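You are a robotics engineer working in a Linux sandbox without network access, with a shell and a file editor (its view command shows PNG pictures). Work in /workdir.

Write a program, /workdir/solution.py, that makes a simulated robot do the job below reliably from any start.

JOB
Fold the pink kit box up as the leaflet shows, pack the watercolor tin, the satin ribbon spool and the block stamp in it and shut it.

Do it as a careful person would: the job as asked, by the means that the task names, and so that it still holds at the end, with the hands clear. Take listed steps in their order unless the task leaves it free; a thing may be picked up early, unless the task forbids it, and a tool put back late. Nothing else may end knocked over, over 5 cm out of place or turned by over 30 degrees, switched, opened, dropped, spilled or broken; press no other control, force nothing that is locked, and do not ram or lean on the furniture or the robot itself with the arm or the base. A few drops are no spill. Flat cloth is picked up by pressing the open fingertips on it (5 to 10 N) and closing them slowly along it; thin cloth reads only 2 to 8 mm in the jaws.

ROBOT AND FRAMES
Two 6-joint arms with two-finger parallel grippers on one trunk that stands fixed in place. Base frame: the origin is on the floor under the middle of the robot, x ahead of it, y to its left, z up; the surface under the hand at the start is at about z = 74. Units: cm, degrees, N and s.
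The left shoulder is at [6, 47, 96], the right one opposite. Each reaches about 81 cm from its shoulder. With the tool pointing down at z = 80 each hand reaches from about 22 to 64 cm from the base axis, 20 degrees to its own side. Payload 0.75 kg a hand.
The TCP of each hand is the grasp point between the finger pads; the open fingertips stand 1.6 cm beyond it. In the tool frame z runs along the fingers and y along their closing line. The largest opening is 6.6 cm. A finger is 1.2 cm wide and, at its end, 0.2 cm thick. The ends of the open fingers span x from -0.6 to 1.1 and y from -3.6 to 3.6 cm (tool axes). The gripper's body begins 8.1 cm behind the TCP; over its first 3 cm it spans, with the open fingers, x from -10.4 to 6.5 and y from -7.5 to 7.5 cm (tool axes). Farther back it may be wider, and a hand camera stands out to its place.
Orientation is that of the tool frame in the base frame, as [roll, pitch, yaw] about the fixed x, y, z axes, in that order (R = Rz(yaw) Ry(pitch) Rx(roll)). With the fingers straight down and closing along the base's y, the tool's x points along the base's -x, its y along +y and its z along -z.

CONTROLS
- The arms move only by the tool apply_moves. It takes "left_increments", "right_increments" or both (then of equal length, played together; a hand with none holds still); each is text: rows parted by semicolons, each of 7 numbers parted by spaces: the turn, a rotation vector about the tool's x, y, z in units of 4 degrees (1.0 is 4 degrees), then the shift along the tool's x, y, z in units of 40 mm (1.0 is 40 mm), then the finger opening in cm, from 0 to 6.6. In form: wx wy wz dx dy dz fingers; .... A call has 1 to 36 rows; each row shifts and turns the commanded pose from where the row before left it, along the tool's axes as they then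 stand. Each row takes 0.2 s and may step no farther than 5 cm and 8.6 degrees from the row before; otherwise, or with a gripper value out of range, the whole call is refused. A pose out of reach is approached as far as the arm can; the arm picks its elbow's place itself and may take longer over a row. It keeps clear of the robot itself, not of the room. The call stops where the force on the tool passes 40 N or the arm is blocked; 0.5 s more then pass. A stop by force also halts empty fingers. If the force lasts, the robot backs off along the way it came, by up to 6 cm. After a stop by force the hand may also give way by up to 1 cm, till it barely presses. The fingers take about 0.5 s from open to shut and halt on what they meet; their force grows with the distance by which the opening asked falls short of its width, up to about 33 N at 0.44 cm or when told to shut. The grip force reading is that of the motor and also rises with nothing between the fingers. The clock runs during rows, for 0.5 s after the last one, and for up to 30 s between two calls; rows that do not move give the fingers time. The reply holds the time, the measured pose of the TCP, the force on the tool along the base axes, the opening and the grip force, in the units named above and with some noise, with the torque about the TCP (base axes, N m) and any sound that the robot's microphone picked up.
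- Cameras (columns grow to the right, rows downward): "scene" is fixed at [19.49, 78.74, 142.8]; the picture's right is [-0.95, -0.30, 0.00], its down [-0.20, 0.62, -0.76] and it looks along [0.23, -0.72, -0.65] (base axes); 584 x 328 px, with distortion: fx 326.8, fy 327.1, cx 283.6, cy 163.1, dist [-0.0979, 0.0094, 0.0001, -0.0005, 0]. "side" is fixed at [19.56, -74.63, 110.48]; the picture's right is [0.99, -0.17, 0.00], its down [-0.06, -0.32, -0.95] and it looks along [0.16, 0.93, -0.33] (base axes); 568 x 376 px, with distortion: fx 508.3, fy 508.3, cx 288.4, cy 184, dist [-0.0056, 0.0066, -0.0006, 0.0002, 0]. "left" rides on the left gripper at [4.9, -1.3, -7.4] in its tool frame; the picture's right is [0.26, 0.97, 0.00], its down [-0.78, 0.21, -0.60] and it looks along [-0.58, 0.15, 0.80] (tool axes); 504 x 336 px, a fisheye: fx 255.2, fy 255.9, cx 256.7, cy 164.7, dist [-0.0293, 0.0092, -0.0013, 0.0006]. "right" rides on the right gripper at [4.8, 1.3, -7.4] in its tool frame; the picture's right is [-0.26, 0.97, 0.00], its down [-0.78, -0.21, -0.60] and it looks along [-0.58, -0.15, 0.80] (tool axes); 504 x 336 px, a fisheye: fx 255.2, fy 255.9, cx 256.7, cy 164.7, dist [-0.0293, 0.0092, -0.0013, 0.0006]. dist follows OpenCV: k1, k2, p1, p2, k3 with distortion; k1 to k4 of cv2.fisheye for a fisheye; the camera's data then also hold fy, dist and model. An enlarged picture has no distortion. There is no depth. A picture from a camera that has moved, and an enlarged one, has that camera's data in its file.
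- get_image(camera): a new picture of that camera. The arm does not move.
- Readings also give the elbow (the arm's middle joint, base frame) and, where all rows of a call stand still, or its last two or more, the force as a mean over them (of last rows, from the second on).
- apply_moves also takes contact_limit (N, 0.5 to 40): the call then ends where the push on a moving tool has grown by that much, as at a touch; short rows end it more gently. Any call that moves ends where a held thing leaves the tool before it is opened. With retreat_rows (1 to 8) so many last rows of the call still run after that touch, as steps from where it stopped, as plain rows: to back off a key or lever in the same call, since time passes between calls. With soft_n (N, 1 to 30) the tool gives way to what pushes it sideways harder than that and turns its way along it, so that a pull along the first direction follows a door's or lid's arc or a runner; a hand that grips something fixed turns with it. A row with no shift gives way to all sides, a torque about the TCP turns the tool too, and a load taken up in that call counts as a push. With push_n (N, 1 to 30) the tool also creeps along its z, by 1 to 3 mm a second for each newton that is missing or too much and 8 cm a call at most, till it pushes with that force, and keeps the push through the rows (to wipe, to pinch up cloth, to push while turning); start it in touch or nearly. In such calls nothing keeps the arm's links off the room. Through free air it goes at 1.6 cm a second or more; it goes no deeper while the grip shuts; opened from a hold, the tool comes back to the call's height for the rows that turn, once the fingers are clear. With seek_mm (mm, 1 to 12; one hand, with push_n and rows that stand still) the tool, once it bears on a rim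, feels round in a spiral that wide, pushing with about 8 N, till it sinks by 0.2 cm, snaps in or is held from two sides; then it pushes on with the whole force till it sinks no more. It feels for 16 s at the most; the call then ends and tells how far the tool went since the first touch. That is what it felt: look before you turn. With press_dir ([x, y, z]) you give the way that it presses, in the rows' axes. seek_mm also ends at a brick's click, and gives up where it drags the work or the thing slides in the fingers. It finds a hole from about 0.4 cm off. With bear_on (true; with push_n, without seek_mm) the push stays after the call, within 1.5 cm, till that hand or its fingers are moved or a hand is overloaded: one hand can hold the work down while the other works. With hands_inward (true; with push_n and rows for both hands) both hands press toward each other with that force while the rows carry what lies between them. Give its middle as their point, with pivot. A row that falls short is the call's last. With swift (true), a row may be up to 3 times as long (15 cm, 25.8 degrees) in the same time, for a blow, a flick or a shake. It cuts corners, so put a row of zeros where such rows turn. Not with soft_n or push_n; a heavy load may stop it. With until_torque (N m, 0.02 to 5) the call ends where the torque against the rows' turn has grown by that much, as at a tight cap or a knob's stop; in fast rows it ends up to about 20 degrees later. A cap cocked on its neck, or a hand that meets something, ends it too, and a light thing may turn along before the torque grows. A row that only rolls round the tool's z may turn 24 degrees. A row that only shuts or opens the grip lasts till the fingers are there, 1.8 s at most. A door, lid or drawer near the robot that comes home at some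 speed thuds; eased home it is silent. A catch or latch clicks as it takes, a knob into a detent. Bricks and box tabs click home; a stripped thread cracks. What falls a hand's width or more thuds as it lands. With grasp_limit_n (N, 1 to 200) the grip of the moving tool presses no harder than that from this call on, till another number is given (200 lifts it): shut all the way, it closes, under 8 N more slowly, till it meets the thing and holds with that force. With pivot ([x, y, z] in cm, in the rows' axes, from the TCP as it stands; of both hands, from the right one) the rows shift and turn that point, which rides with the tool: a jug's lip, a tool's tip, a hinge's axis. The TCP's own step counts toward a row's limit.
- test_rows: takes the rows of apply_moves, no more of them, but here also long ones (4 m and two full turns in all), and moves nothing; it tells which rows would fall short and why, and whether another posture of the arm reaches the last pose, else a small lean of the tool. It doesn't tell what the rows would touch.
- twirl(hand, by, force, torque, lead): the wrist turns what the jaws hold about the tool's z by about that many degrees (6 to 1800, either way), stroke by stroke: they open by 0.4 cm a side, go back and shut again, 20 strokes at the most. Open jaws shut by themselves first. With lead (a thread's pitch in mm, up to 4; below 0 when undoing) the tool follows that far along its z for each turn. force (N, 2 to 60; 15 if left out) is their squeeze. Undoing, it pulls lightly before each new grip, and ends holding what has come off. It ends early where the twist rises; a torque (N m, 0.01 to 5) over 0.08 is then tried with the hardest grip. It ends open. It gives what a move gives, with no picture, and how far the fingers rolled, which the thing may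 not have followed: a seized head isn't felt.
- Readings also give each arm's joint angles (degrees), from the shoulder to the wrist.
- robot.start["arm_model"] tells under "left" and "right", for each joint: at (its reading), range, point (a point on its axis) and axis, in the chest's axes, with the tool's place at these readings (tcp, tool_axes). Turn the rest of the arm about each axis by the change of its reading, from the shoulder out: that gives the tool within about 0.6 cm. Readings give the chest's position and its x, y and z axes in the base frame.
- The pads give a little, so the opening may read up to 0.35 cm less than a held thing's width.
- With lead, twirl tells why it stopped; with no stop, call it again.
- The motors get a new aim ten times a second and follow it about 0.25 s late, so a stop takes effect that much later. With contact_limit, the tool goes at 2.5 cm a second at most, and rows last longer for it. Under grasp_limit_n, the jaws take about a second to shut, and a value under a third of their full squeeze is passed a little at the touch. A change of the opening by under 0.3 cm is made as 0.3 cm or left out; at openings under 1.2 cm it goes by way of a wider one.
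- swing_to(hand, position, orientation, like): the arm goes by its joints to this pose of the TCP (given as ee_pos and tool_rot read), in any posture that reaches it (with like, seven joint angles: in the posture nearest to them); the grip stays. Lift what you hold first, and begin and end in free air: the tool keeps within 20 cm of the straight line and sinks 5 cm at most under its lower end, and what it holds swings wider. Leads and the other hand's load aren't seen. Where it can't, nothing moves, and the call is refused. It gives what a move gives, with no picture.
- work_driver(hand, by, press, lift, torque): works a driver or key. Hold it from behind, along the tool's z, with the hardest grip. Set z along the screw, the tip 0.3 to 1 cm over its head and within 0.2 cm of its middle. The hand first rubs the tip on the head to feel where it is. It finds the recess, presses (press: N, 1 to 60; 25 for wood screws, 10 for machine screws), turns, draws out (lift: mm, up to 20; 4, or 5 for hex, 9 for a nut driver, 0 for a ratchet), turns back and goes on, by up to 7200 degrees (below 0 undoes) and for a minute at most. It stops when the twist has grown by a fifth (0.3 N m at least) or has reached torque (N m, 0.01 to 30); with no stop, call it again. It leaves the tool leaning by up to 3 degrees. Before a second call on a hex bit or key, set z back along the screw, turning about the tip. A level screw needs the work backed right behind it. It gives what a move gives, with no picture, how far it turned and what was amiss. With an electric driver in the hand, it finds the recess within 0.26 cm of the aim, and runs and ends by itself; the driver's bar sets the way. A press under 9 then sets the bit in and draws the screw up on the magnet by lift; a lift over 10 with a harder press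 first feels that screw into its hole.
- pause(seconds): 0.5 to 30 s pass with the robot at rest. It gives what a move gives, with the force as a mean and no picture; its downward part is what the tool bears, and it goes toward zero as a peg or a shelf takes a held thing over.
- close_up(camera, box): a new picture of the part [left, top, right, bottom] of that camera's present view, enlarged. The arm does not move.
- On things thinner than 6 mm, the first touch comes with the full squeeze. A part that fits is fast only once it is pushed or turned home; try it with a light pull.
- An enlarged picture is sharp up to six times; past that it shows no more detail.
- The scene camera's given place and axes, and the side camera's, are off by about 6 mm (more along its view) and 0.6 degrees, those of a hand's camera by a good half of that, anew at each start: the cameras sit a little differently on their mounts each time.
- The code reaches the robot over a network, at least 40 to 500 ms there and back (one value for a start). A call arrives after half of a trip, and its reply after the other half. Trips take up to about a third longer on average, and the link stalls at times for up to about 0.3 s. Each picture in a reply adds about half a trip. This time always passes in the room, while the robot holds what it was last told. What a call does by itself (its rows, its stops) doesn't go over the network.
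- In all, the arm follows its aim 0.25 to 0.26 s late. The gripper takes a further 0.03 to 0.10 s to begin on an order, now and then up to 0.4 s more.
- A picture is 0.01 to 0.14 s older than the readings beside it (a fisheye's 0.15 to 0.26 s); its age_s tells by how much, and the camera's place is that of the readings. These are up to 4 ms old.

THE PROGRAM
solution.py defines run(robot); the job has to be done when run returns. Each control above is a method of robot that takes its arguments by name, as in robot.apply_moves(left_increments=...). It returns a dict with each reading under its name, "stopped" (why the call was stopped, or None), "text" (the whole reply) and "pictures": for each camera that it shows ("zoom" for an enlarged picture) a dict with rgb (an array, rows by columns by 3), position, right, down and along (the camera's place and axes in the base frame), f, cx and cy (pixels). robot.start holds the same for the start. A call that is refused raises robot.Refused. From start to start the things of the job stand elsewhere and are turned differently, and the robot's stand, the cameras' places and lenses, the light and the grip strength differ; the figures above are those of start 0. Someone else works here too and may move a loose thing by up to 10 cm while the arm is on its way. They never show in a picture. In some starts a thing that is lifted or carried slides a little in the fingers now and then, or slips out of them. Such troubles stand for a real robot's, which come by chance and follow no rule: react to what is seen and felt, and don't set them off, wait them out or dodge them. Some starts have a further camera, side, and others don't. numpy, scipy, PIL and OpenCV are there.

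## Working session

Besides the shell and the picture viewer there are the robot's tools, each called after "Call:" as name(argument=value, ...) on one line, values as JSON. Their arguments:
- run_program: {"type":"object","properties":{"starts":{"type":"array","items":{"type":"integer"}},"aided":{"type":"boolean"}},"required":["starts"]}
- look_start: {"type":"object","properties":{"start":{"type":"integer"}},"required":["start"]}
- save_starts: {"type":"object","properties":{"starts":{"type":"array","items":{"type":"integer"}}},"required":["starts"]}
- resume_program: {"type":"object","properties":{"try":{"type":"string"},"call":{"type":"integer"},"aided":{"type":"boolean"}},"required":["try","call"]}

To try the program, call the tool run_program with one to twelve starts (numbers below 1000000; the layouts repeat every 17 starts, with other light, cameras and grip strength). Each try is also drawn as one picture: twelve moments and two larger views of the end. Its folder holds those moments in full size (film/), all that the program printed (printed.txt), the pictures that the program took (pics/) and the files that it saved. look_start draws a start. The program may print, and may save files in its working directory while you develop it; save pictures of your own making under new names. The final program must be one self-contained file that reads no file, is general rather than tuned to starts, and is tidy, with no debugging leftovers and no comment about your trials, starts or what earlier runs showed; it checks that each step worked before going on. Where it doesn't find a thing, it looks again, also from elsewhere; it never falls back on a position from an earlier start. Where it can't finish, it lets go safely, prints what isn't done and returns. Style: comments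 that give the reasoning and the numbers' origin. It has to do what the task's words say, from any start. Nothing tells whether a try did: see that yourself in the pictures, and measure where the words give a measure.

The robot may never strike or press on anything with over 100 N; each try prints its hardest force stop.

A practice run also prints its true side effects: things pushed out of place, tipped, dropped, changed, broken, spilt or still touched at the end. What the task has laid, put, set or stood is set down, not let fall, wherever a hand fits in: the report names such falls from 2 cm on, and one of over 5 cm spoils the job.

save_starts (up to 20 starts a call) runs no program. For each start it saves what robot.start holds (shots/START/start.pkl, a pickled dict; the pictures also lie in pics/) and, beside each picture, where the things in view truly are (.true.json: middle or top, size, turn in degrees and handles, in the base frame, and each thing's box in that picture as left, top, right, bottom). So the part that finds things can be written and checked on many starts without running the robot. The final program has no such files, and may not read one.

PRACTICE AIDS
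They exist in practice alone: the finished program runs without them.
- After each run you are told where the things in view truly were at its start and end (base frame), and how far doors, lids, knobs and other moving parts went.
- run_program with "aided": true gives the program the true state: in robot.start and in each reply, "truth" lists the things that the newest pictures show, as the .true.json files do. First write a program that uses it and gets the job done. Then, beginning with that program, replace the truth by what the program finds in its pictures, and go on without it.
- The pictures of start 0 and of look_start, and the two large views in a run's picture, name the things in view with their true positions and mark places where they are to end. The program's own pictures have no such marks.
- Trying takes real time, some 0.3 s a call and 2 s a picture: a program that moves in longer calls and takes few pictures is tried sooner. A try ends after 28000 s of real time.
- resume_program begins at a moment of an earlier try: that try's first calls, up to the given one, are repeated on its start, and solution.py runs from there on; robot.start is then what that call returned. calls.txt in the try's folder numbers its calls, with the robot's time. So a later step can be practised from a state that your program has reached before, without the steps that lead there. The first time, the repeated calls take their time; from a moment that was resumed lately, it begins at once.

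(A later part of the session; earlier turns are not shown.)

Call:
run_program(starts=[11,14,15,1,6,0], aided=true)

```text
start 11: the program ran to its end; ended at 893 s after 425 calls; force stops 0; side effects: none; picture: runs/074_start11/film.png
truly, at the start (base frame, cm): pink kit box middle [42.3, 11.1, 74.1], turned -6.0 degrees; watercolor tin middle [38.5, -15.5, 74.8], turned 76.0 degrees; pink kit box inside top [42.3, 11.3, 74.3], turned -6.0 degrees; satin ribbon spool middle [64.0, -24.2, 74.8], turned -63.0 degrees; block stamp middle [53.9, -21.3, 74.8], turned 105.0 degrees; pink kit box left side middle [30.5, 12.3, 74.1], turned to -0.0 degrees (shut 90.0, open 0.0); pink kit box left front ear middle [29.5, 2.1, 74.1], turned to -0.0 degrees (shut 90.0, open 0.0); pink kit box left back ear middle [31.6, 22.5, 74.1], turned to 0.0 degrees (shut 90.0, open 0.0); pink kit box front wall middle [41.2, 0.3, 74.1], turned to -0.0 degrees (shut 90.0, open 0.0); pink kit box back wall middle [43.4, 21.9, 74.1], turned to -0.0 degrees (shut 90.0, open 0.0); pink kit box inner wall middle [40.5, -6.6, 74.1], turned to -0.0 degrees (shut 90.0, open 0.0); pink kit box wall top middle [40.8, -3.1, 74.1], turned to -0.0 degrees (shut 90.0, open 0.0); pink kit box right side middle [54.0, 9.9, 74.1], turned to -0.0 degrees (shut 90.0, open 0.0); pink kit box left lid wing middle [33.9, 33.5, 74.1], turned to 0.0 degrees (shut 90.0, open 0.0); pink kit box lid middle [44.4, 32.1, 74.1], turned to 0.0 degrees (shut 90.0, open 0.0); pink kit box right front ear middle [53.0, -0.3, 74.1], turned to -0.0 degrees (shut 90.0, open 0.0)
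truly, at the end (base frame, cm): pink kit box middle [39.6, -3.6, 74.1], turned 1.0 degrees; watercolor tin middle [36.7, -3.1, 75.1], turned 91.0 degrees; pink kit box inside top [39.6, -3.4, 74.3], turned 1.0 degrees; satin ribbon spool middle [42.1, -0.2, 75.1], turned 5.0 degrees; block stamp middle [42.7, -6.3, 75.1], turned 91.0 degrees; pink kit box wall top middle [39.8, -10.9, 80.5], turned to 85.9 degrees (shut 90.0, open 0.0); pink kit box left front ear middle [34.1, -11.0, 77.3], turned to 89.6 degrees (shut 90.0, open 0.0); pink kit box front wall middle [39.8, -11.3, 77.3], turned to 89.6 degrees (shut 90.0, open 0.0); pink kit box lid flap middle [39.7, -10.1, 77.8], turned to 88.0 degrees (shut 90.0, open 0.0); pink kit box inner wall middle [39.7, -10.6, 77.4], turned to 93.4 degrees (shut 90.0, open 0.0); pink kit box right front ear middle [45.4, -10.8, 77.3], turned to 89.6 degrees (shut 90.0, open 0.0); pink kit box lid middle [39.6, -2.9, 80.5], turned to 91.9 degrees (shut 90.0, open 0.0); pink kit box left lid wing middle [31.5, -3.4, 78.1], turned to 92.9 degrees (shut 90.0, open 0.0); pink kit box left side middle [31.0, -3.7, 77.3], turned to 90.7 degrees (shut 90.0, open 0.0); pink kit box right lid wing middle [47.8, -3.1, 78.1], turned to 89.1 degrees (shut 90.0, open 0.0); pink kit box right side middle [48.2, -3.4, 77.3], turned to 90.6 degrees (shut 90.0, open 0.0)
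truly, parts that move: pink kit box left side turns from 90 (shut) to 0 (open) degrees: -0 at the start, -0.1 to 160.1 on the way, 90.7 at the end; pink kit box left front ear turns from 90 (shut) to 0 (open) degrees: -0 at the start, -74.9 to 150.9 on the way, 89.6 at the end; pink kit box left back ear turns from 90 (shut) to 0 (open) degrees: 0 at the start, -74.6 to 151.5 on the way, 89.5 at the end; pink kit box front wall turns from 90 (shut) to 0 (open) degrees: -0 at the start, -0.1 to 90.5 on the way, 89.6 at the end; pink kit box back wall turns from 90 (shut) to 0 (open) degrees: -0 at the start, -1.9 to 90.4 on the way, 88 at the end; pink kit box inner wall turns from 90 (shut) to 0 (open) degrees: -0 at the start, -0 to 110.1 on the way, 93.4 at the end; pink kit box wall top turns from 90 (shut) to 0 (open) degrees: -0 at the start, -0 to 96.9 on the way, 85.9 at the end; pink kit box right side turns from 90 (shut) to 0 (open) degrees: -0 at the start, -0 to 160.6 on the way, 90.6 at the end

start 14: the program ran to its end; ended at 937 s after 440 calls; force stops 0; side effects: none; picture: runs/074_start14/film.png
truly, at the start (base frame, cm): pink kit box middle [45.7, 19.5, 74.1], turned 28.0 degrees; watercolor tin middle [50.4, -6.1, 74.8], turned 8.0 degrees; pink kit box inside top [45.6, 19.7, 74.3], turned 28.0 degrees; satin ribbon spool middle [57.2, -21.7, 74.8], turned 5.0 degrees; block stamp middle [42.4, -22.1, 74.8], turned -166.0 degrees; pink kit box left front ear middle [40.2, 4.9, 74.1], turned to -0.0 degrees (shut 90.0, open 0.0); pink kit box left side middle [35.3, 13.9, 74.1], turned to -0.0 degrees (shut 90.0, open 0.0); pink kit box left back ear middle [30.4, 22.9, 74.1], turned to 0.0 degrees (shut 90.0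, open 0.0); pink kit box inner wall middle [54.1, 3.9, 74.1], turned to -0.0 degrees (shut 90.0, open 0.0); pink kit box wall top middle [52.5, 6.9, 74.1], turned to -0.0 degrees (shut 90.0, open 0.0); pink kit box front wall middle [50.8, 10.0, 74.1], turned to -0.0 degrees (shut 90.0, open 0.0); pink kit box left lid wing middle [26.1, 33.4, 74.1], turned to 0.0 degrees (shut 90.0, open 0.0); pink kit box back wall middle [40.5, 29.0, 74.1], turned to -0.0 degrees (shut 90.0, open 0.0); pink kit box lid middle [35.6, 38.1, 74.1], turned to -0.0 degrees (shut 90.0, open 0.0)
truly, at the end (base frame, cm): pink kit box middle [39.6, -3.9, 74.1], turned 1.0 degrees; watercolor tin middle [36.7, -3.5, 75.1], turned 90.0 degrees; pink kit box inside top [39.6, -3.8, 74.3], turned 1.0 degrees; satin ribbon spool middle [42.1, -0.1, 75.1], turned 76.0 degrees; block stamp middle [42.4, -6.4, 75.1], turned -91.0 degrees; pink kit box wall top middle [39.7, -11.3, 80.5], turned to 89.4 degrees (shut 90.0, open 0.0); pink kit box left front ear middle [34.0, -11.3, 77.3], turned to 89.6 degrees (shut 90.0, open 0.0); pink kit box front wall middle [39.7, -11.6, 77.3], turned to 89.6 degrees (shut 90.0, open 0.0); pink kit box inner wall middle [39.7, -10.9, 77.3], turned to 89.9 degrees (shut 90.0, open 0.0); pink kit box lid flap middle [39.6, -10.5, 77.5], turned to 87.1 degrees (shut 90.0, open 0.0); pink kit box right front ear middle [45.3, -11.2, 77.2], turned to 89.6 degrees (shut 90.0, open 0.0); pink kit box lid middle [39.6, -3.2, 80.3], turned to 92.8 degrees (shut 90.0, open 0.0); pink kit box left lid wing middle [31.6, -3.6, 77.9], turned to 94.9 degrees (shut 90.0, open 0.0); pink kit box left side middle [30.9, -4.0, 77.3], turned to 90.3 degrees (shut 90.0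, open 0.0); pink kit box right lid wing middle [47.7, -3.5, 78.0], turned to 90.8 degrees (shut 90.0, open 0.0); pink kit box right side middle [48.2, -3.8, 77.3], turned to 91.2 degrees (shut 90.0, open 0.0)
truly, parts that move: pink kit box left front ear turns from 90 (shut) to 0 (open) degrees: -0 at the start, -71.2 to 150.7 on the way, 89.6 at the end; pink kit box left side turns from 90 (shut) to 0 (open) degrees: -0 at the start, -0 to 159 on the way, 90.3 at the end; pink kit box left back ear turns from 90 (shut) to 0 (open) degrees: 0 at the start, -71.1 to 155.1 on the way, 89.5 at the end; pink kit box inner wall turns from 90 (shut) to 0 (open) degrees: -0 at the start, -0 to 110.5 on the way, 89.9 at the end; pink kit box wall top turns from 90 (shut) to 0 (open) degrees: -0 at the start, -0 to 96.9 on the way, 89.4 at the end; pink kit box front wall turns from 90 (shut) to 0 (open) degrees: -0 at the start, -0.1 to 90.4 on the way, 89.6 at the end; pink kit box left lid wing turns from 90 (shut) to 0 (open) degrees: 0 at the start, 0 to 161.4 on the way, 94.9 at the end; pink kit box back wall turns from 90 (shut) to 0 (open) degrees: -0 at the start, -1.9 to 90.4 on the way, 88 at the end

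start 15: the program ran to its end; ended at 795 s after 389 calls; force stops 0; side effects: none; picture: runs/074_start15/film.png
truly, at the start (base frame, cm): pink kit box middle [46.7, 5.1, 74.1], turned -16.0 degrees; watercolor tin middle [39.5, -32.2, 74.8], turned -132.0 degrees; pink kit box inside top [46.7, 5.3, 74.3], turned -16.0 degrees; satin ribbon spool middle [33.2, -20.2, 74.8], turned 98.0 degrees; block stamp middle [57.4, -24.3, 74.8], turned 31.0 degrees; pink kit box left side middle [35.3, 8.4, 74.1], turned to -0.0 degrees (shut 90.0, open 0.0); pink kit box left front ear middle [32.5, -1.4, 74.1], turned to -0.0 degrees (shut 90.0, open 0.0); pink kit box left back ear middle [38.2, 18.3, 74.1], turned to 0.0 degrees (shut 90.0, open 0.0); pink kit box front wall middle [43.6, -5.3, 74.1], turned to -0.0 degrees (shut 90.0, open 0.0); pink kit box wall top middle [42.7, -8.6, 74.1], turned to -0.0 degrees (shut 90.0, open 0.0); pink kit box back wall middle [49.7, 15.5, 74.1], turned to -0.0 degrees (shut 90.0, open 0.0); pink kit box inner wall middle [41.7, -11.9, 74.1], turned to -0.0 degrees (shut 90.0, open 0.0); pink kit box right side middle [58.0, 1.8, 74.1], turned to -0.0 degrees (shut 90.0, open 0.0); pink kit box right front ear middle [55.1, -8.0, 74.1], turned to -0.0 degrees (shut 90.0, open 0.0); pink kit box left lid wing middle [42.5, 28.7, 74.1], turned to 0.0 degrees (shut 90.0, open 0.0); pink kit box lid middle [52.6, 25.4, 74.1], turned to 0.0 degrees (shut 90.0, open 0.0)
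truly, at the end (base frame, cm): pink kit box middle [39.8, -3.7, 74.1], turned 0.0 degrees; watercolor tin middle [36.9, -3.6, 75.1], turned -90.0 degrees; pink kit box inside top [39.8, -3.6, 74.3], turned 0.0 degrees; satin ribbon spool middle [42.5, -0.8, 75.1], turned -32.0 degrees; block stamp middle [42.6, -6.7, 75.1], turned 90.0 degrees; pink kit box wall top middle [39.8, -11.1, 80.5], turned to 85.0 degrees (shut 90.0, open 0.0); pink kit box left front ear middle [34.1, -11.1, 77.3], turned to 89.6 degrees (shut 90.0, open 0.0); pink kit box front wall middle [39.8, -11.4, 77.3], turned to 89.6 degrees (shut 90.0, open 0.0); pink kit box inner wall middle [39.8, -10.7, 77.4], turned to 94.3 degrees (shut 90.0, open 0.0); pink kit box lid flap middle [39.8, -10.3, 77.7], turned to 87.5 degrees (shut 90.0, open 0.0); pink kit box right front ear middle [45.5, -11.1, 77.3], turned to 89.6 degrees (shut 90.0, open 0.0); pink kit box lid middle [39.8, -3.0, 80.4], turned to 92.4 degrees (shut 90.0, open 0.0); pink kit box left lid wing middle [31.7, -3.4, 78.0], turned to 92.9 degrees (shut 90.0, open 0.0); pink kit box left side middle [31.2, -3.7, 77.3], turned to 90.6 degrees (shut 90.0, open 0.0); pink kit box right lid wing middle [47.9, -3.4, 78.0], turned to 92.1 degrees (shut 90.0, open 0.0); pink kit box right side middle [48.4, -3.7, 77.3], turned to 90.6 degrees (shut 90.0, open 0.0)
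truly, parts that move: pink kit box left side turns from 90 (shut) to 0 (open) degrees: -0 at the start, -0 to 159.5 on the way, 90.6 at the end; pink kit box left front ear turns from 90 (shut) to 0 (open) degrees: -0 at the start, -72.8 to 154.8 on the way, 89.6 at the end; pink kit box left back ear turns from 90 (shut) to 0 (open) degrees: 0 at the start, -72.7 to 154.2 on the way, 89.5 at the end; pink kit box front wall turns from 90 (shut) to 0 (open) degrees: -0 at the start, -0.1 to 90.4 on the way, 89.6 at the end; pink kit box wall top turns from 90 (shut) to 0 (open) degrees: -0 at the start, -0 to 96.9 on the way, 85 at the end; pink kit box back wall turns from 90 (shut) to 0 (open) degrees: -0 at the start, -1.9 to 90.4 on the way, 88 at the end; pink kit box inner wall turns from 90 (shut) to 0 (open) degrees: -0 at the start, -0 to 109.4 on the way, 94.3 at the end; pink kit box right side turns from 90 (shut) to 0 (open) degrees: -0 at the start, -0 to 160.5 on the way, 90.6 at the end

start 1: the program ran to its end; ended at 450 s after 305 calls; force stops 0; side effects: none; picture: runs/074_start1/film.png
truly, at the start (base frame, cm): pink kit box middle [37.3, 11.4, 74.1], turned -25.0 degrees; watercolor tin middle [34.4, -20.7, 74.8], turned 73.0 degrees; pink kit box inside top [37.4, 11.6, 74.3], turned -25.0 degrees; satin ribbon spool middle [57.6, -26.6, 74.8], turned 1.0 degrees; block stamp middle [44.9, -19.6, 74.8], turned 173.0 degrees; pink kit box inner wall middle [29.9, -4.7, 74.1], turned to -0.0 degrees (shut 90.0, open 0.0); pink kit box right front ear middle [43.7, -2.8, 74.1], turned to -0.0 degrees (shut 90.0, open 0.0); pink kit box wall top middle [31.3, -1.6, 74.1], turned to -0.0 degrees (shut 90.0,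 open 0.0); pink kit box front wall middle [32.8, 1.6, 74.1], turned to -0.0 degrees (shut 90.0, open 0.0); pink kit box left side middle [26.6, 16.4, 74.1], turned to -0.0 degrees (shut 90.0, open 0.0); pink kit box left front ear middle [22.3, 7.0, 74.1], turned to -0.0 degrees (shut 90.0, open 0.0); pink kit box back wall middle [41.8, 21.3, 74.1], turned to -0.0 degrees (shut 90.0, open 0.0); pink kit box right side middle [48.0, 6.5, 74.1], turned to -0.0 degrees (shut 90.0, open 0.0); pink kit box left back ear middle [30.9, 25.7, 74.1], turned to 0.0 degrees (shut 90.0, open 0.0); pink kit box right back ear middle [52.3, 15.8, 74.1], turned to 0.0 degrees (shut 90.0, open 0.0); pink kit box lid middle [46.1, 30.6, 74.1], turned to -0.0 degrees (shut 90.0, open 0.0)
truly, at the end (base frame, cm): pink kit box middle [37.8, 5.7, 74.2], turned 2.0 degrees; watercolor tin middle [46.8, -28.1, 74.8], turned 0.0 degrees; pink kit box inside top [37.8, 5.9, 74.3], turned 2.0 degrees; satin ribbon spool middle [57.6, -26.6, 74.8], turned 1.0 degrees; block stamp middle [46.9, -36.1, 74.8], turned 180.0 degrees; pink kit box lid middle [37.0, 26.8, 74.1], turned to -0.0 degrees (shut 90.0, open 0.0); pink kit box left lid wing middle [26.4, 26.8, 74.2], turned to 0.2 degrees (shut 90.0, open 0.0); pink kit box lid flap middle [36.6, 36.7, 74.2], turned to 0.2 degrees (shut 90.0, open 0.0); pink kit box inner wall middle [38.5, -11.9, 75.0], turned to 15.6 degrees (shut 90.0, open 0.0); pink kit box back wall middle [37.4, 16.6, 74.2], turned to 0.0 degrees (shut 90.0, open 0.0); pink kit box right lid wing middle [47.5, 27.6, 74.2], turned to 0.0 degrees (shut 90.0, open 0.0); pink kit box left back ear middle [25.6, 15.6, 74.2], turned to 0.6 degrees (shut 90.0, open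 0.0); pink kit box wall top middle [38.3, -8.6, 74.2], turned to 0.1 degrees (shut 90.0, open 0.0); pink kit box front wall middle [38.2, -5.1, 74.2], turned to 0.0 degrees (shut 90.0, open 0.0); pink kit box left front ear middle [26.4, -5.0, 74.2], turned to 0.1 degrees (shut 90.0, open 0.0); pink kit box right back ear middle [49.2, 16.4, 74.2], turned to 1.2 degrees (shut 90.0, open 0.0)
truly, parts that move: pink kit box inner wall turns from 90 (shut) to 0 (open) degrees: -0 at the start, -0 to 39.2 on the way, 15.6 at the end; pink kit box right front ear turns from 90 (shut) to 0 (open) degrees: -0 at the start, -0 to 0.1 on the way, 0.1 at the end; pink kit box wall top turns from 90 (shut) to 0 (open) degrees: -0 at the start, -0.3 to 8.8 on the way, 0.1 at the end; pink kit box front wall turns from 90 (shut) to 0 (open) degrees: -0 at the start, -0.1 to -0 on the way, 0 at the end; pink kit box left side turns from 90 (shut) to 0 (open) degrees: -0 at the start, -0 to -0 on the way, -0 at the end; pink kit box left front ear turns from 90 (shut) to 0 (open) degrees: -0 at the start, -0 to 0.1 on the way, 0.1 at the end; pink kit box back wall turns from 90 (shut) to 0 (open) degrees: -0 at the start, -0 to 0.1 on the way, 0 at the end; pink kit box right side turns from 90 (shut) to 0 (open) degrees: -0 at the start, -0.1 to -0 on the way, 0 at the end

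start 6: the program ran to its end; ended at 1080 s after 440 calls; force stops 0; side effects: none; picture: runs/074_start6/film.png
truly, at the start (base frame, cm): pink kit box middle [44.5, 13.3, 74.1], turned 38.0 degrees; watercolor tin middle [35.5, -18.0, 74.8], turned 17.0 degrees; pink kit box inside top [44.4, 13.4, 74.3], turned 38.0 degrees; satin ribbon spool middle [49.9, -14.1, 74.8], turned -163.0 degrees; block stamp middle [47.7, -23.1, 74.8], turned 162.0 degrees; pink kit box left side middle [35.2, 6.0, 74.1], turned to -0.0 degrees (shut 90.0, open 0.0); pink kit box left back ear middle [28.9, 14.1, 74.1], turned to 0.0 degrees (shut 90.0, open 0.0); pink kit box left front ear middle [41.5, -2.1, 74.1], turned to -0.0 degrees (shut 90.0, open 0.0); pink kit box back wall middle [37.8, 21.8, 74.1], turned to -0.0 degrees (shut 90.0, open 0.0); pink kit box front wall middle [51.1, 4.8, 74.1], turned to -0.0 degrees (shut 90.0, open 0.0); pink kit box wall top middle [53.3, 2.0, 74.1], turned to -0.0 degrees (shut 90.0, open 0.0); pink kit box left lid wing middle [22.9, 23.7, 74.1], turned to 0.0 degrees (shut 90.0, open 0.0); pink kit box inner wall middle [55.4, -0.7, 74.1], turned to -0.0 degrees (shut 90.0, open 0.0); pink kit box lid middle [31.5, 29.9, 74.1], turned to -0.0 degrees (shut 90.0, open 0.0); pink kit box right side middle [53.8, 20.6, 74.1], turned to -0.0 degrees (shut 90.0, open 0.0); pink kit box right back ear middle [47.5, 28.6, 74.1], turned to 0.0 degrees (shut 90.0, open 0.0)
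truly, at the end (base frame, cm): pink kit box middle [38.6, -3.8, 74.1], turned 2.0 degrees; watercolor tin middle [35.8, -3.5, 75.1], turned 91.0 degrees; pink kit box inside top [38.6, -3.7, 74.3], turned 2.0 degrees; satin ribbon spool middle [41.3, -0.7, 75.1], turned 78.0 degrees; block stamp middle [41.9, -6.3, 75.1], turned -89.0 degrees; pink kit box wall top middle [38.8, -11.2, 80.4], turned to 91.8 degrees (shut 90.0, open 0.0); pink kit box left front ear middle [33.1, -11.3, 77.3], turned to 89.6 degrees (shut 90.0, open 0.0); pink kit box front wall middle [38.8, -11.5, 77.3], turned to 89.6 degrees (shut 90.0, open 0.0); pink kit box inner wall middle [38.8, -10.8, 77.3], turned to 87.5 degrees (shut 90.0, open 0.0); pink kit box lid flap middle [38.8, -10.4, 77.5], turned to 86.8 degrees (shut 90.0, open 0.0); pink kit box right front ear middle [44.4, -11.0, 77.2], turned to 89.6 degrees (shut 90.0, open 0.0); pink kit box lid middle [38.6, -3.1, 80.3], turned to 93.1 degrees (shut 90.0, open 0.0); pink kit box left lid wing middle [30.5, -3.7, 77.9], turned to 92.8 degrees (shut 90.0, open 0.0); pink kit box left side middle [30.0, -4.1, 77.3], turned to 90.6 degrees (shut 90.0, open 0.0); pink kit box right lid wing middle [46.7, -3.2, 77.9], turned to 92.9 degrees (shut 90.0, open 0.0); pink kit box right side middle [47.2, -3.6, 77.3], turned to 91.2 degrees (shut 90.0, open 0.0)
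truly, parts that move: pink kit box left side turns from 90 (shut) to 0 (open) degrees: -0 at the start, -0 to 159.9 on the way, 90.6 at the end; pink kit box left back ear turns from 90 (shut) to 0 (open) degrees: 0 at the start, -74.1 to 154.7 on the way, 89.5 at the end; pink kit box left front ear turns from 90 (shut) to 0 (open) degrees: -0 at the start, -74.2 to 152 on the way, 89.6 at the end; pink kit box back wall turns from 90 (shut) to 0 (open) degrees: -0 at the start, -1.9 to 90.4 on the way, 88.1 at the end; pink kit box front wall turns from 90 (shut) to 0 (open) degrees: -0 at the start, -0.1 to 90.4 on the way, 89.6 at the end; pink kit box wall top turns from 90 (shut) to 0 (open) degrees: -0 at the start, -0.1 to 97.2 on the way, 91.8 at the end; pink kit box left lid wing turns from 90 (shut) to 0 (open) degrees: 0 at the start, 0 to 157.8 on the way, 92.8 at the end; pink kit box inner wall turns from 90 (shut) to 0 (open) degrees: -0 at the start, -0 to 110.7 on the way, 87.5 at the end

start 0: the program ran to its end; ended at 485 s after 293 calls; force stops 0; side effects: none; picture: runs/074_start0/film.png
truly, at the start (base frame, cm): pink kit box middle [34.3, 12.3, 74.1], turned 0.0 degrees; watercolor tin middle [30.4, -16.0, 74.8], turned 59.0 degrees; pink kit box inside top [34.3, 12.5, 74.3], turned 0.0 degrees; satin ribbon spool middle [50.9, -9.7, 74.8], turned -133.0 degrees; block stamp middle [52.4, -24.3, 74.8], turned -85.0 degrees; pink kit box inner wall middle [34.3, -5.5, 74.1], turned to -0.0 degrees (shut 90.0, open 0.0); pink kit box wall top middle [34.3, -2.0, 74.1], turned to -0.0 degrees (shut 90.0, open 0.0); pink kit box front wall middle [34.3, 1.5, 74.1], turned to -0.0 degrees (shut 90.0, open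 0.0); pink kit box left side middle [22.5, 12.3, 74.1], turned to -0.0 degrees (shut 90.0, open 0.0); pink kit box left front ear middle [22.5, 2.0, 74.1], turned to -0.0 degrees (shut 90.0, open 0.0); pink kit box left back ear middle [22.5, 22.6, 74.1], turned to 0.0 degrees (shut 90.0, open 0.0); pink kit box back wall middle [34.3, 23.1, 74.1], turned to -0.0 degrees (shut 90.0, open 0.0); pink kit box right front ear middle [46.1, 2.0, 74.1], turned to -0.0 degrees (shut 90.0, open 0.0); pink kit box right side middle [46.1, 12.3, 74.1], turned to -0.0 degrees (shut 90.0, open 0.0); pink kit box right back ear middle [46.1, 22.6, 74.1], turned to 0.0 degrees (shut 90.0, open 0.0); pink kit box left lid wing middle [23.7, 33.8, 74.1], turned to 0.0 degrees (shut 90.0, open 0.0)
truly, at the end (base frame, cm): pink kit box middle [34.3, 12.3, 74.1], turned 0.0 degrees; watercolor tin middle [30.4, -16.0, 74.8], turned 59.0 degrees; pink kit box inside top [34.3, 12.5, 74.3], turned 0.0 degrees; satin ribbon spool middle [50.9, -9.7, 74.8], turned -133.0 degrees; block stamp middle [52.4, -24.3, 74.8], turned -85.0 degrees; pink kit box lid middle [34.3, 33.4, 74.1], turned to -0.0 degrees (shut 90.0, open 0.0); pink kit box back wall middle [34.3, 23.1, 74.1], turned to -0.0 degrees (shut 90.0, open 0.0); pink kit box left lid wing middle [23.7, 33.8, 74.1], turned to 0.0 degrees (shut 90.0, open 0.0); pink kit box right lid wing middle [44.8, 33.8, 74.1], turned to 0.0 degrees (shut 90.0, open 0.0); pink kit box left back ear middle [22.5, 22.6, 74.1], turned to 0.0 degrees (shut 90.0, open 0.0); pink kit box lid flap middle [34.3, 43.3, 74.1], turned to -0.0 degrees (shut 90.0, open 0.0); pink kit box right back ear middle [46.1, 22.6, 74.1], turned to 0.0 degrees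 (shut 90.0, open 0.0); pink kit box inner wall middle [34.3, -5.5, 74.1], turned to -0.0 degrees (shut 90.0, open 0.0); pink kit box left side middle [22.5, 12.3, 74.1], turned to -0.0 degrees (shut 90.0, open 0.0); pink kit box wall top middle [34.3, -2.0, 74.1], turned to -0.0 degrees (shut 90.0, open 0.0); pink kit box right side middle [46.1, 12.3, 74.1], turned to -0.0 degrees (shut 90.0, open 0.0)
truly, parts that move: pink kit box inner wall turns from 90 (shut) to 0 (open) degrees: -0 at the start, -0 to -0 on the way, -0 at the end; pink kit box wall top turns from 90 (shut) to 0 (open) degrees: -0 at the start, -0 to -0 on the way, -0 at the end; pink kit box front wall turns from 90 (shut) to 0 (open) degrees: -0 at the start, -0 to -0 on the way, -0 at the end; pink kit box left side turns from 90 (shut) to 0 (open) degrees: -0 at the start, -0 to -0 on the way, -0 at the end; pink kit box left front ear turns from 90 (shut) to 0 (open) degrees: -0 at the start, -0 to -0 on the way, -0 at the end; pink kit box left back ear turns from 90 (shut) to 0 (open) degrees: 0 at the start, 0 to 0 on the way, 0 at the end; pink kit box back wall turns from 90 (shut) to 0 (open) degrees: -0 at the start, -0 to -0 on the way, -0 at the end; pink kit box right front ear turns from 90 (shut) to 0 (open) degrees: -0 at the start, -0 to -0 on the way, -0 at the end
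```

```bash
cd /workdir; cut -c1-230 runs/074_start0/log.txt | head -60; echo ======; cut -c1-230 runs/074_start1/log.txt | head -90
```

```text
   spot[44] stamp 0.88 [-0.54  0.09 -0.5 ] [52.4, -24.3, 74.8]
Trouble: the watercolor tin is not to be found
   TROUBLE at call 66 box [34.3, 12.3, 74.1] 0.0 tilt 0 
   left tip [-1.23 16.89 19.17] gap 6.6 F [-0.3 -0.2  0.4] q [ 28.  -6. 119.   9.  62. -39.]
   right tip [  4.63 -46.39  18.84] gap 6.6 F [0.7 0.6 4.8] q [ 21.   3. 109.   2.  68. -43.]
Trouble: the watercolor tin is not to be found
   TROUBLE at call 139 box [34.3, 12.3, 74.1] 0.0 tilt 0 
   left tip [-1.1  16.82 18.94] gap 6.6 F [ 1.  -0.2 -0.1] q [ 28.  -6. 119.   9.  61. -40.]
   right tip [  5.01 -46.32  18.93] gap 6.6 F [1.4 0.8 4.8] q [ 21.   3. 108.   2.  68. -44.]
Trouble: the watercolor tin is not to be found
   TROUBLE at call 212 box [34.3, 12.3, 74.1] 0.0 tilt 0 
   left tip [-1.03 16.96 19.07] gap 6.6 F [ 0.3 -0.7 -0.1] q [ 28.  -6. 119.   9.  62. -40.]
   right tip [  4.99 -46.26  18.84] gap 6.6 F [1.3 0.3 4.8] q [ 21.   3. 108.   1.  68. -43.]
Trouble: the watercolor tin is not to be found
   TROUBLE at call 285 box [34.3, 12.3, 74.1] 0.0 tilt 0 
   left tip [-0.98 16.88 19.12] gap 6.6 F [ 0.6 -0.4  0.1] q [ 28.  -5. 118.   9.  62. -40.]
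   right tip [  4.82 -46.38  18.81] gap 6.6 F [0.7 0.8 4.6] q [ 21.   3. 109.   2.  68. -43.]
GAVE UP look_round box [34.3, 12.3, 74.1] 0.0 tilt 0 
======
MARK look_round call 46 t=64.8 box [37.3, 11.4, 74.1] -25.0 tilt 0 
   move right r tin [ 34.46 -20.76] lean 0 -> [ 47. -28.] 0 ([46.8, -28.1, 74.8], 0.0, 0) True
   move right stamp [ 44.99 -19.46] lean 0 -> [ 47. -36.] 0 ([46.9, -36.1, 74.8], 180.0, 0) True
MARK make_ready call 122 t=171.8 box [39.7, 5.7, 74.2] -3.0 tilt 0 
   . pinch inner 6.25 box [39.8, 6.2, 74.2] -3.0 tilt 0 rim=8.8 inner=39.2
   see[138] 0.93 [40.3, 5.4] -5.0 err [ 0.23 -0.14 -0.18] backearL=0.7 rim=-0.3 inner=15.6  
   see[143] 0.93 [40.3, 5.4] -5.0 err [ 0.24 -0.16 -0.2 ] backearR=1.1  
Trouble: the left hand cannot reach [53.6  9.6 76.8]
   TROUBLE at call 143 box [40.3, 5.4, 74.2] -5.0 tilt 0 
   left tip [12.38  5.5   3.34] gap 6.6 F [-17.5  11.6   1.7] q [ 34.  68.  29.  12.  84. -62.]
   right tip [ -1.94 -17.95  14.26] gap 6.6 F [ 6.1  6.5 -3. ] q [ 43.  17. 101.  17.  48. -58.]
   . pinch sideR 5.47 box [39.5, 5.6, 74.1] -2.0 tilt 0 
   . pinch sideR 5.22 box [38.3, 5.9, 74.1] -1.0 tilt 0 
Trouble: the fold sideR does not stay
   TROUBLE at call 196 box [38.0, 5.9, 74.2] -1.0 tilt 0 
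   left tip [12.24  5.2   7.02] gap 6.6 F [-12.8   9.    1.6] q [ 35.  51.  54.  11.  72. -60.]
   right tip [ -0.15 -18.28  14.64] gap 6.6 F [ 1.   1.8 -1.8] q [ 42.  18. 100.  17.  50. -60.]
   . pinch sideR 5.22 box [38.9, 5.8, 74.1] 1.0 tilt 0 
   . pinch sideR 5.33 box [37.9, 6.0, 74.1] 2.0 tilt 0 
Trouble: the fold sideR does not stay
   TROUBLE at call 247 box [37.5, 6.0, 74.2] 1.0 tilt 0 
   left tip [12.02  5.41  7.1 ] gap 6.6 F [-10.8   7.9   0.7] q [ 35.  47.  61.  11.  68. -57.]
   right tip [  0.08 -18.63  14.64] gap 6.6 F [ 1.6  1.4 -0.5] q [ 41.  18.  98.  18.  51. -64.]
   . pinch sideR 5.35 box [38.7, 5.5, 74.1] 1.0 tilt 0 
   . pinch sideR 5.4 box [38.0, 5.8, 74.1] 2.0 tilt 0 
Trouble: the fold sideR does not stay
   TROUBLE at call 297 box [37.8, 5.7, 74.2] 2.0 tilt 0 
   left tip [11.93  5.2   7.04] gap 6.6 F [-11.1   7.9   1.1] q [ 35.  47.  61.  11.  68. -57.]
   right tip [ -0.79 -18.63  14.39] gap 6.58 F [ 3.2  0.9 -0.6] q [ 41.  18.  99.  18.  51. -65.]
GAVE UP break_creases box [37.8, 5.7, 74.2] 2.0 tilt 0 
```

```bash
cd /workdir && for s in 11 14 15 6; do echo == $s; grep -E "Trouble|STOP|heard|!!" runs/074_start$s/log.txt | cut -c1-200; done
```

```text
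== 11
   [244] heard: click, click
== 14
   [244] heard: click, click
   see[318] 0.81 [41.0, 4.7] -2.0 err [-0.44  0.11 -0.04] wingR=95.4 !! rim 84 not 90, inner 95 not 90
   see[324] 0.82 [41.0, 4.7] -2.0 err [-0.44  0.13 -0.18] wingL=95.7 !! rim 84 not 90, inner 95 not 90
   see[334] 0.90 [41.2, 4.6] -2.0 err [-0.54  0.24 -0.24] lid=0.2 !! rim 84 not 90, inner 95 not 90
   see[339] 0.87 [39.6, -3.5] 1.0 err [-0.49  0.19 -0.4 ] back=37.8 !! rim 84 not 90, inner 95 not 90
   see[344] 0.84 [39.6, -3.5] 1.0 err [-0.47  0.18 -0.33]  !! rim 84 not 89, inner 95 not 90
   see[359] 0.78 [39.6, -3.5] 1.0 err [-0.48  0.2  -0.42]  !! rim 84 not 89, inner 95 not 90
   see[392] 0.83 [39.7, -3.5] 1.0 err [-0.51  0.15 -0.46]  !! rim 84 not 89, inner 95 not 90
   see[411] 0.84 [39.7, -3.5] 1.0 err [-0.45  0.16 -0.26]  !! rim 84 not 89, inner 95 not 90
   see[420] 0.88 [39.7, -3.5] 1.0 err [-0.43  0.18 -0.24]  !! rim 84 not 89, inner 95 not 90
   see[440] 0.86 [39.6, -3.9] 1.0 err [-0.49  0.16 -0.37] wingL=94.9 !! rim 84 not 89, inner 95 not 90
== 15
   [204] STOP stopped in row 15 (right hand): the held thing left the tool; the commanded pose is now th [2.8, -0.6, 0.7] [1.7, 1.5, 1.7]
   [207] heard: click, click
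   see[242] 0.90 [40.3, 4.8] 0.0 err [-0.64  0.05  0.69] backearL=88.5 !! backearL 83 not 88
   see[252] 0.81 [40.4, 4.8] -1.0 err [-0.61  0.11  0.82] back=36.0 flap=1.4 !! backearL 83 not 88
   see[271] 0.90 [40.4, 4.8] -1.0 err [-0.66 -0.04  0.19] lid=-0.8 flap=57.1 !! backearL 83 not 88
   see[300] 0.87 [40.0, -3.5] 0.0 err [-0.58  0.18  0.28] back=38.5 !! backearL 83 not 88
== 6
   [245] STOP stopped in row 14 (right hand): the held thing left the tool; the commanded pose is now th [-2.0, 1.4, 3.0] [-2.1, -0.9, 1.1]
   [251] heard: click, click
   see[265] 0.86 [38.9, 4.8] 1.0 err [ 0.62  0.12 -0.41]  !! rim 84 not 93, inner 95 not 87
   see[278] 0.91 [38.6, 4.6] 2.0 err [ 0.64  0.11 -0.35]  !! rim 84 not 93, inner 95 not 88
   see[284] 0.93 [38.4, 4.7] 3.0 err [ 0.61  0.11 -0.45] backearR=88.5 !! rim 84 not 93, inner 95 not 88
   see[291] 0.87 [38.5, 4.7] 2.0 err [ 0.68 -0.01 -0.2 ] backearL=89.2 !! rim 84 not 93, inner 95 not 88
   see[295] 0.91 [39.7, 5.1] -1.0 err [0.61 0.05 0.01]  !! rim 84 not 93, inner 95 not 88
   see[305] 0.82 [39.8, 4.9] -1.0 err [ 0.68  0.09 -0.72] back=36.8 flap=1.4 !! rim 84 not 93, inner 95 not 88
   see[311] 0.93 [39.8, 5.0] -1.0 err [ 0.67  0.04 -0.71] lid=-1.2 wingL=60.9 !! rim 84 not 93, inner 95 not 88
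   see[317] 0.88 [39.8, 5.0] -2.0 err [ 0.59  0.02 -0.23] wingR=61.0 !! rim 84 not 93, inner 95 not 88
   see[324] 0.82 [39.8, 5.0] -2.0 err [0.64 0.02 0.13] lid=-0.9 flap=57.2 !! rim 84 not 93, inner 95 not 88
   see[332] 0.88 [39.7, 5.0] -1.0 err [ 0.63 -0.05 -0.61] wingR=102.2 !! rim 84 not 93, inner 95 not 88
   see[338] 0.88 [39.7, 5.0] -2.0 err [ 0.72 -0.08  0.21] wingL=93.3 !! rim 84 not 93, inner 95 not 88
   see[348] 0.86 [39.7, 4.8] -2.0 err [0.64 0.11 0.06] lid=0.2 !! rim 84 not 93, inner 95 not 88
   see[353] 0.88 [38.7, -3.6] 1.0 err [ 0.68  0.12 -0.6 ] back=38.3 !! rim 84 not 93, inner 95 not 88
   see[358] 0.84 [38.7, -3.6] 1.0 err [ 0.67  0.12 -0.62] front=89.6 rim=91.8 !! rim 84 not 92, inner 95 not 88
   see[373] 0.87 [38.7, -3.6] 1.0 err [ 0.74  0.11 -0.56]  !! rim 84 not 92, inner 95 not 88
   see[392] 0.80 [38.7, -3.6] 1.0 err [ 0.76  0.13 -0.49]  !! rim 84 not 92, inner 95 not 88
   see[408] 0.88 [38.7, -3.6] 1.0 err [ 0.7   0.11 -0.66]  !! rim 84 not 92, inner 95 not 88
   see[417] 0.87 [38.7, -3.6] 1.0 err [ 0.66  0.1  -0.7 ]  !! rim 84 not 92, inner 95 not 88
   see[440] 0.88 [38.6, -3.8] 2.0 err [ 0.67  0.05 -0.64]  !! rim 84 not 92, inner 95 not 88, wingR 82 not 93
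```

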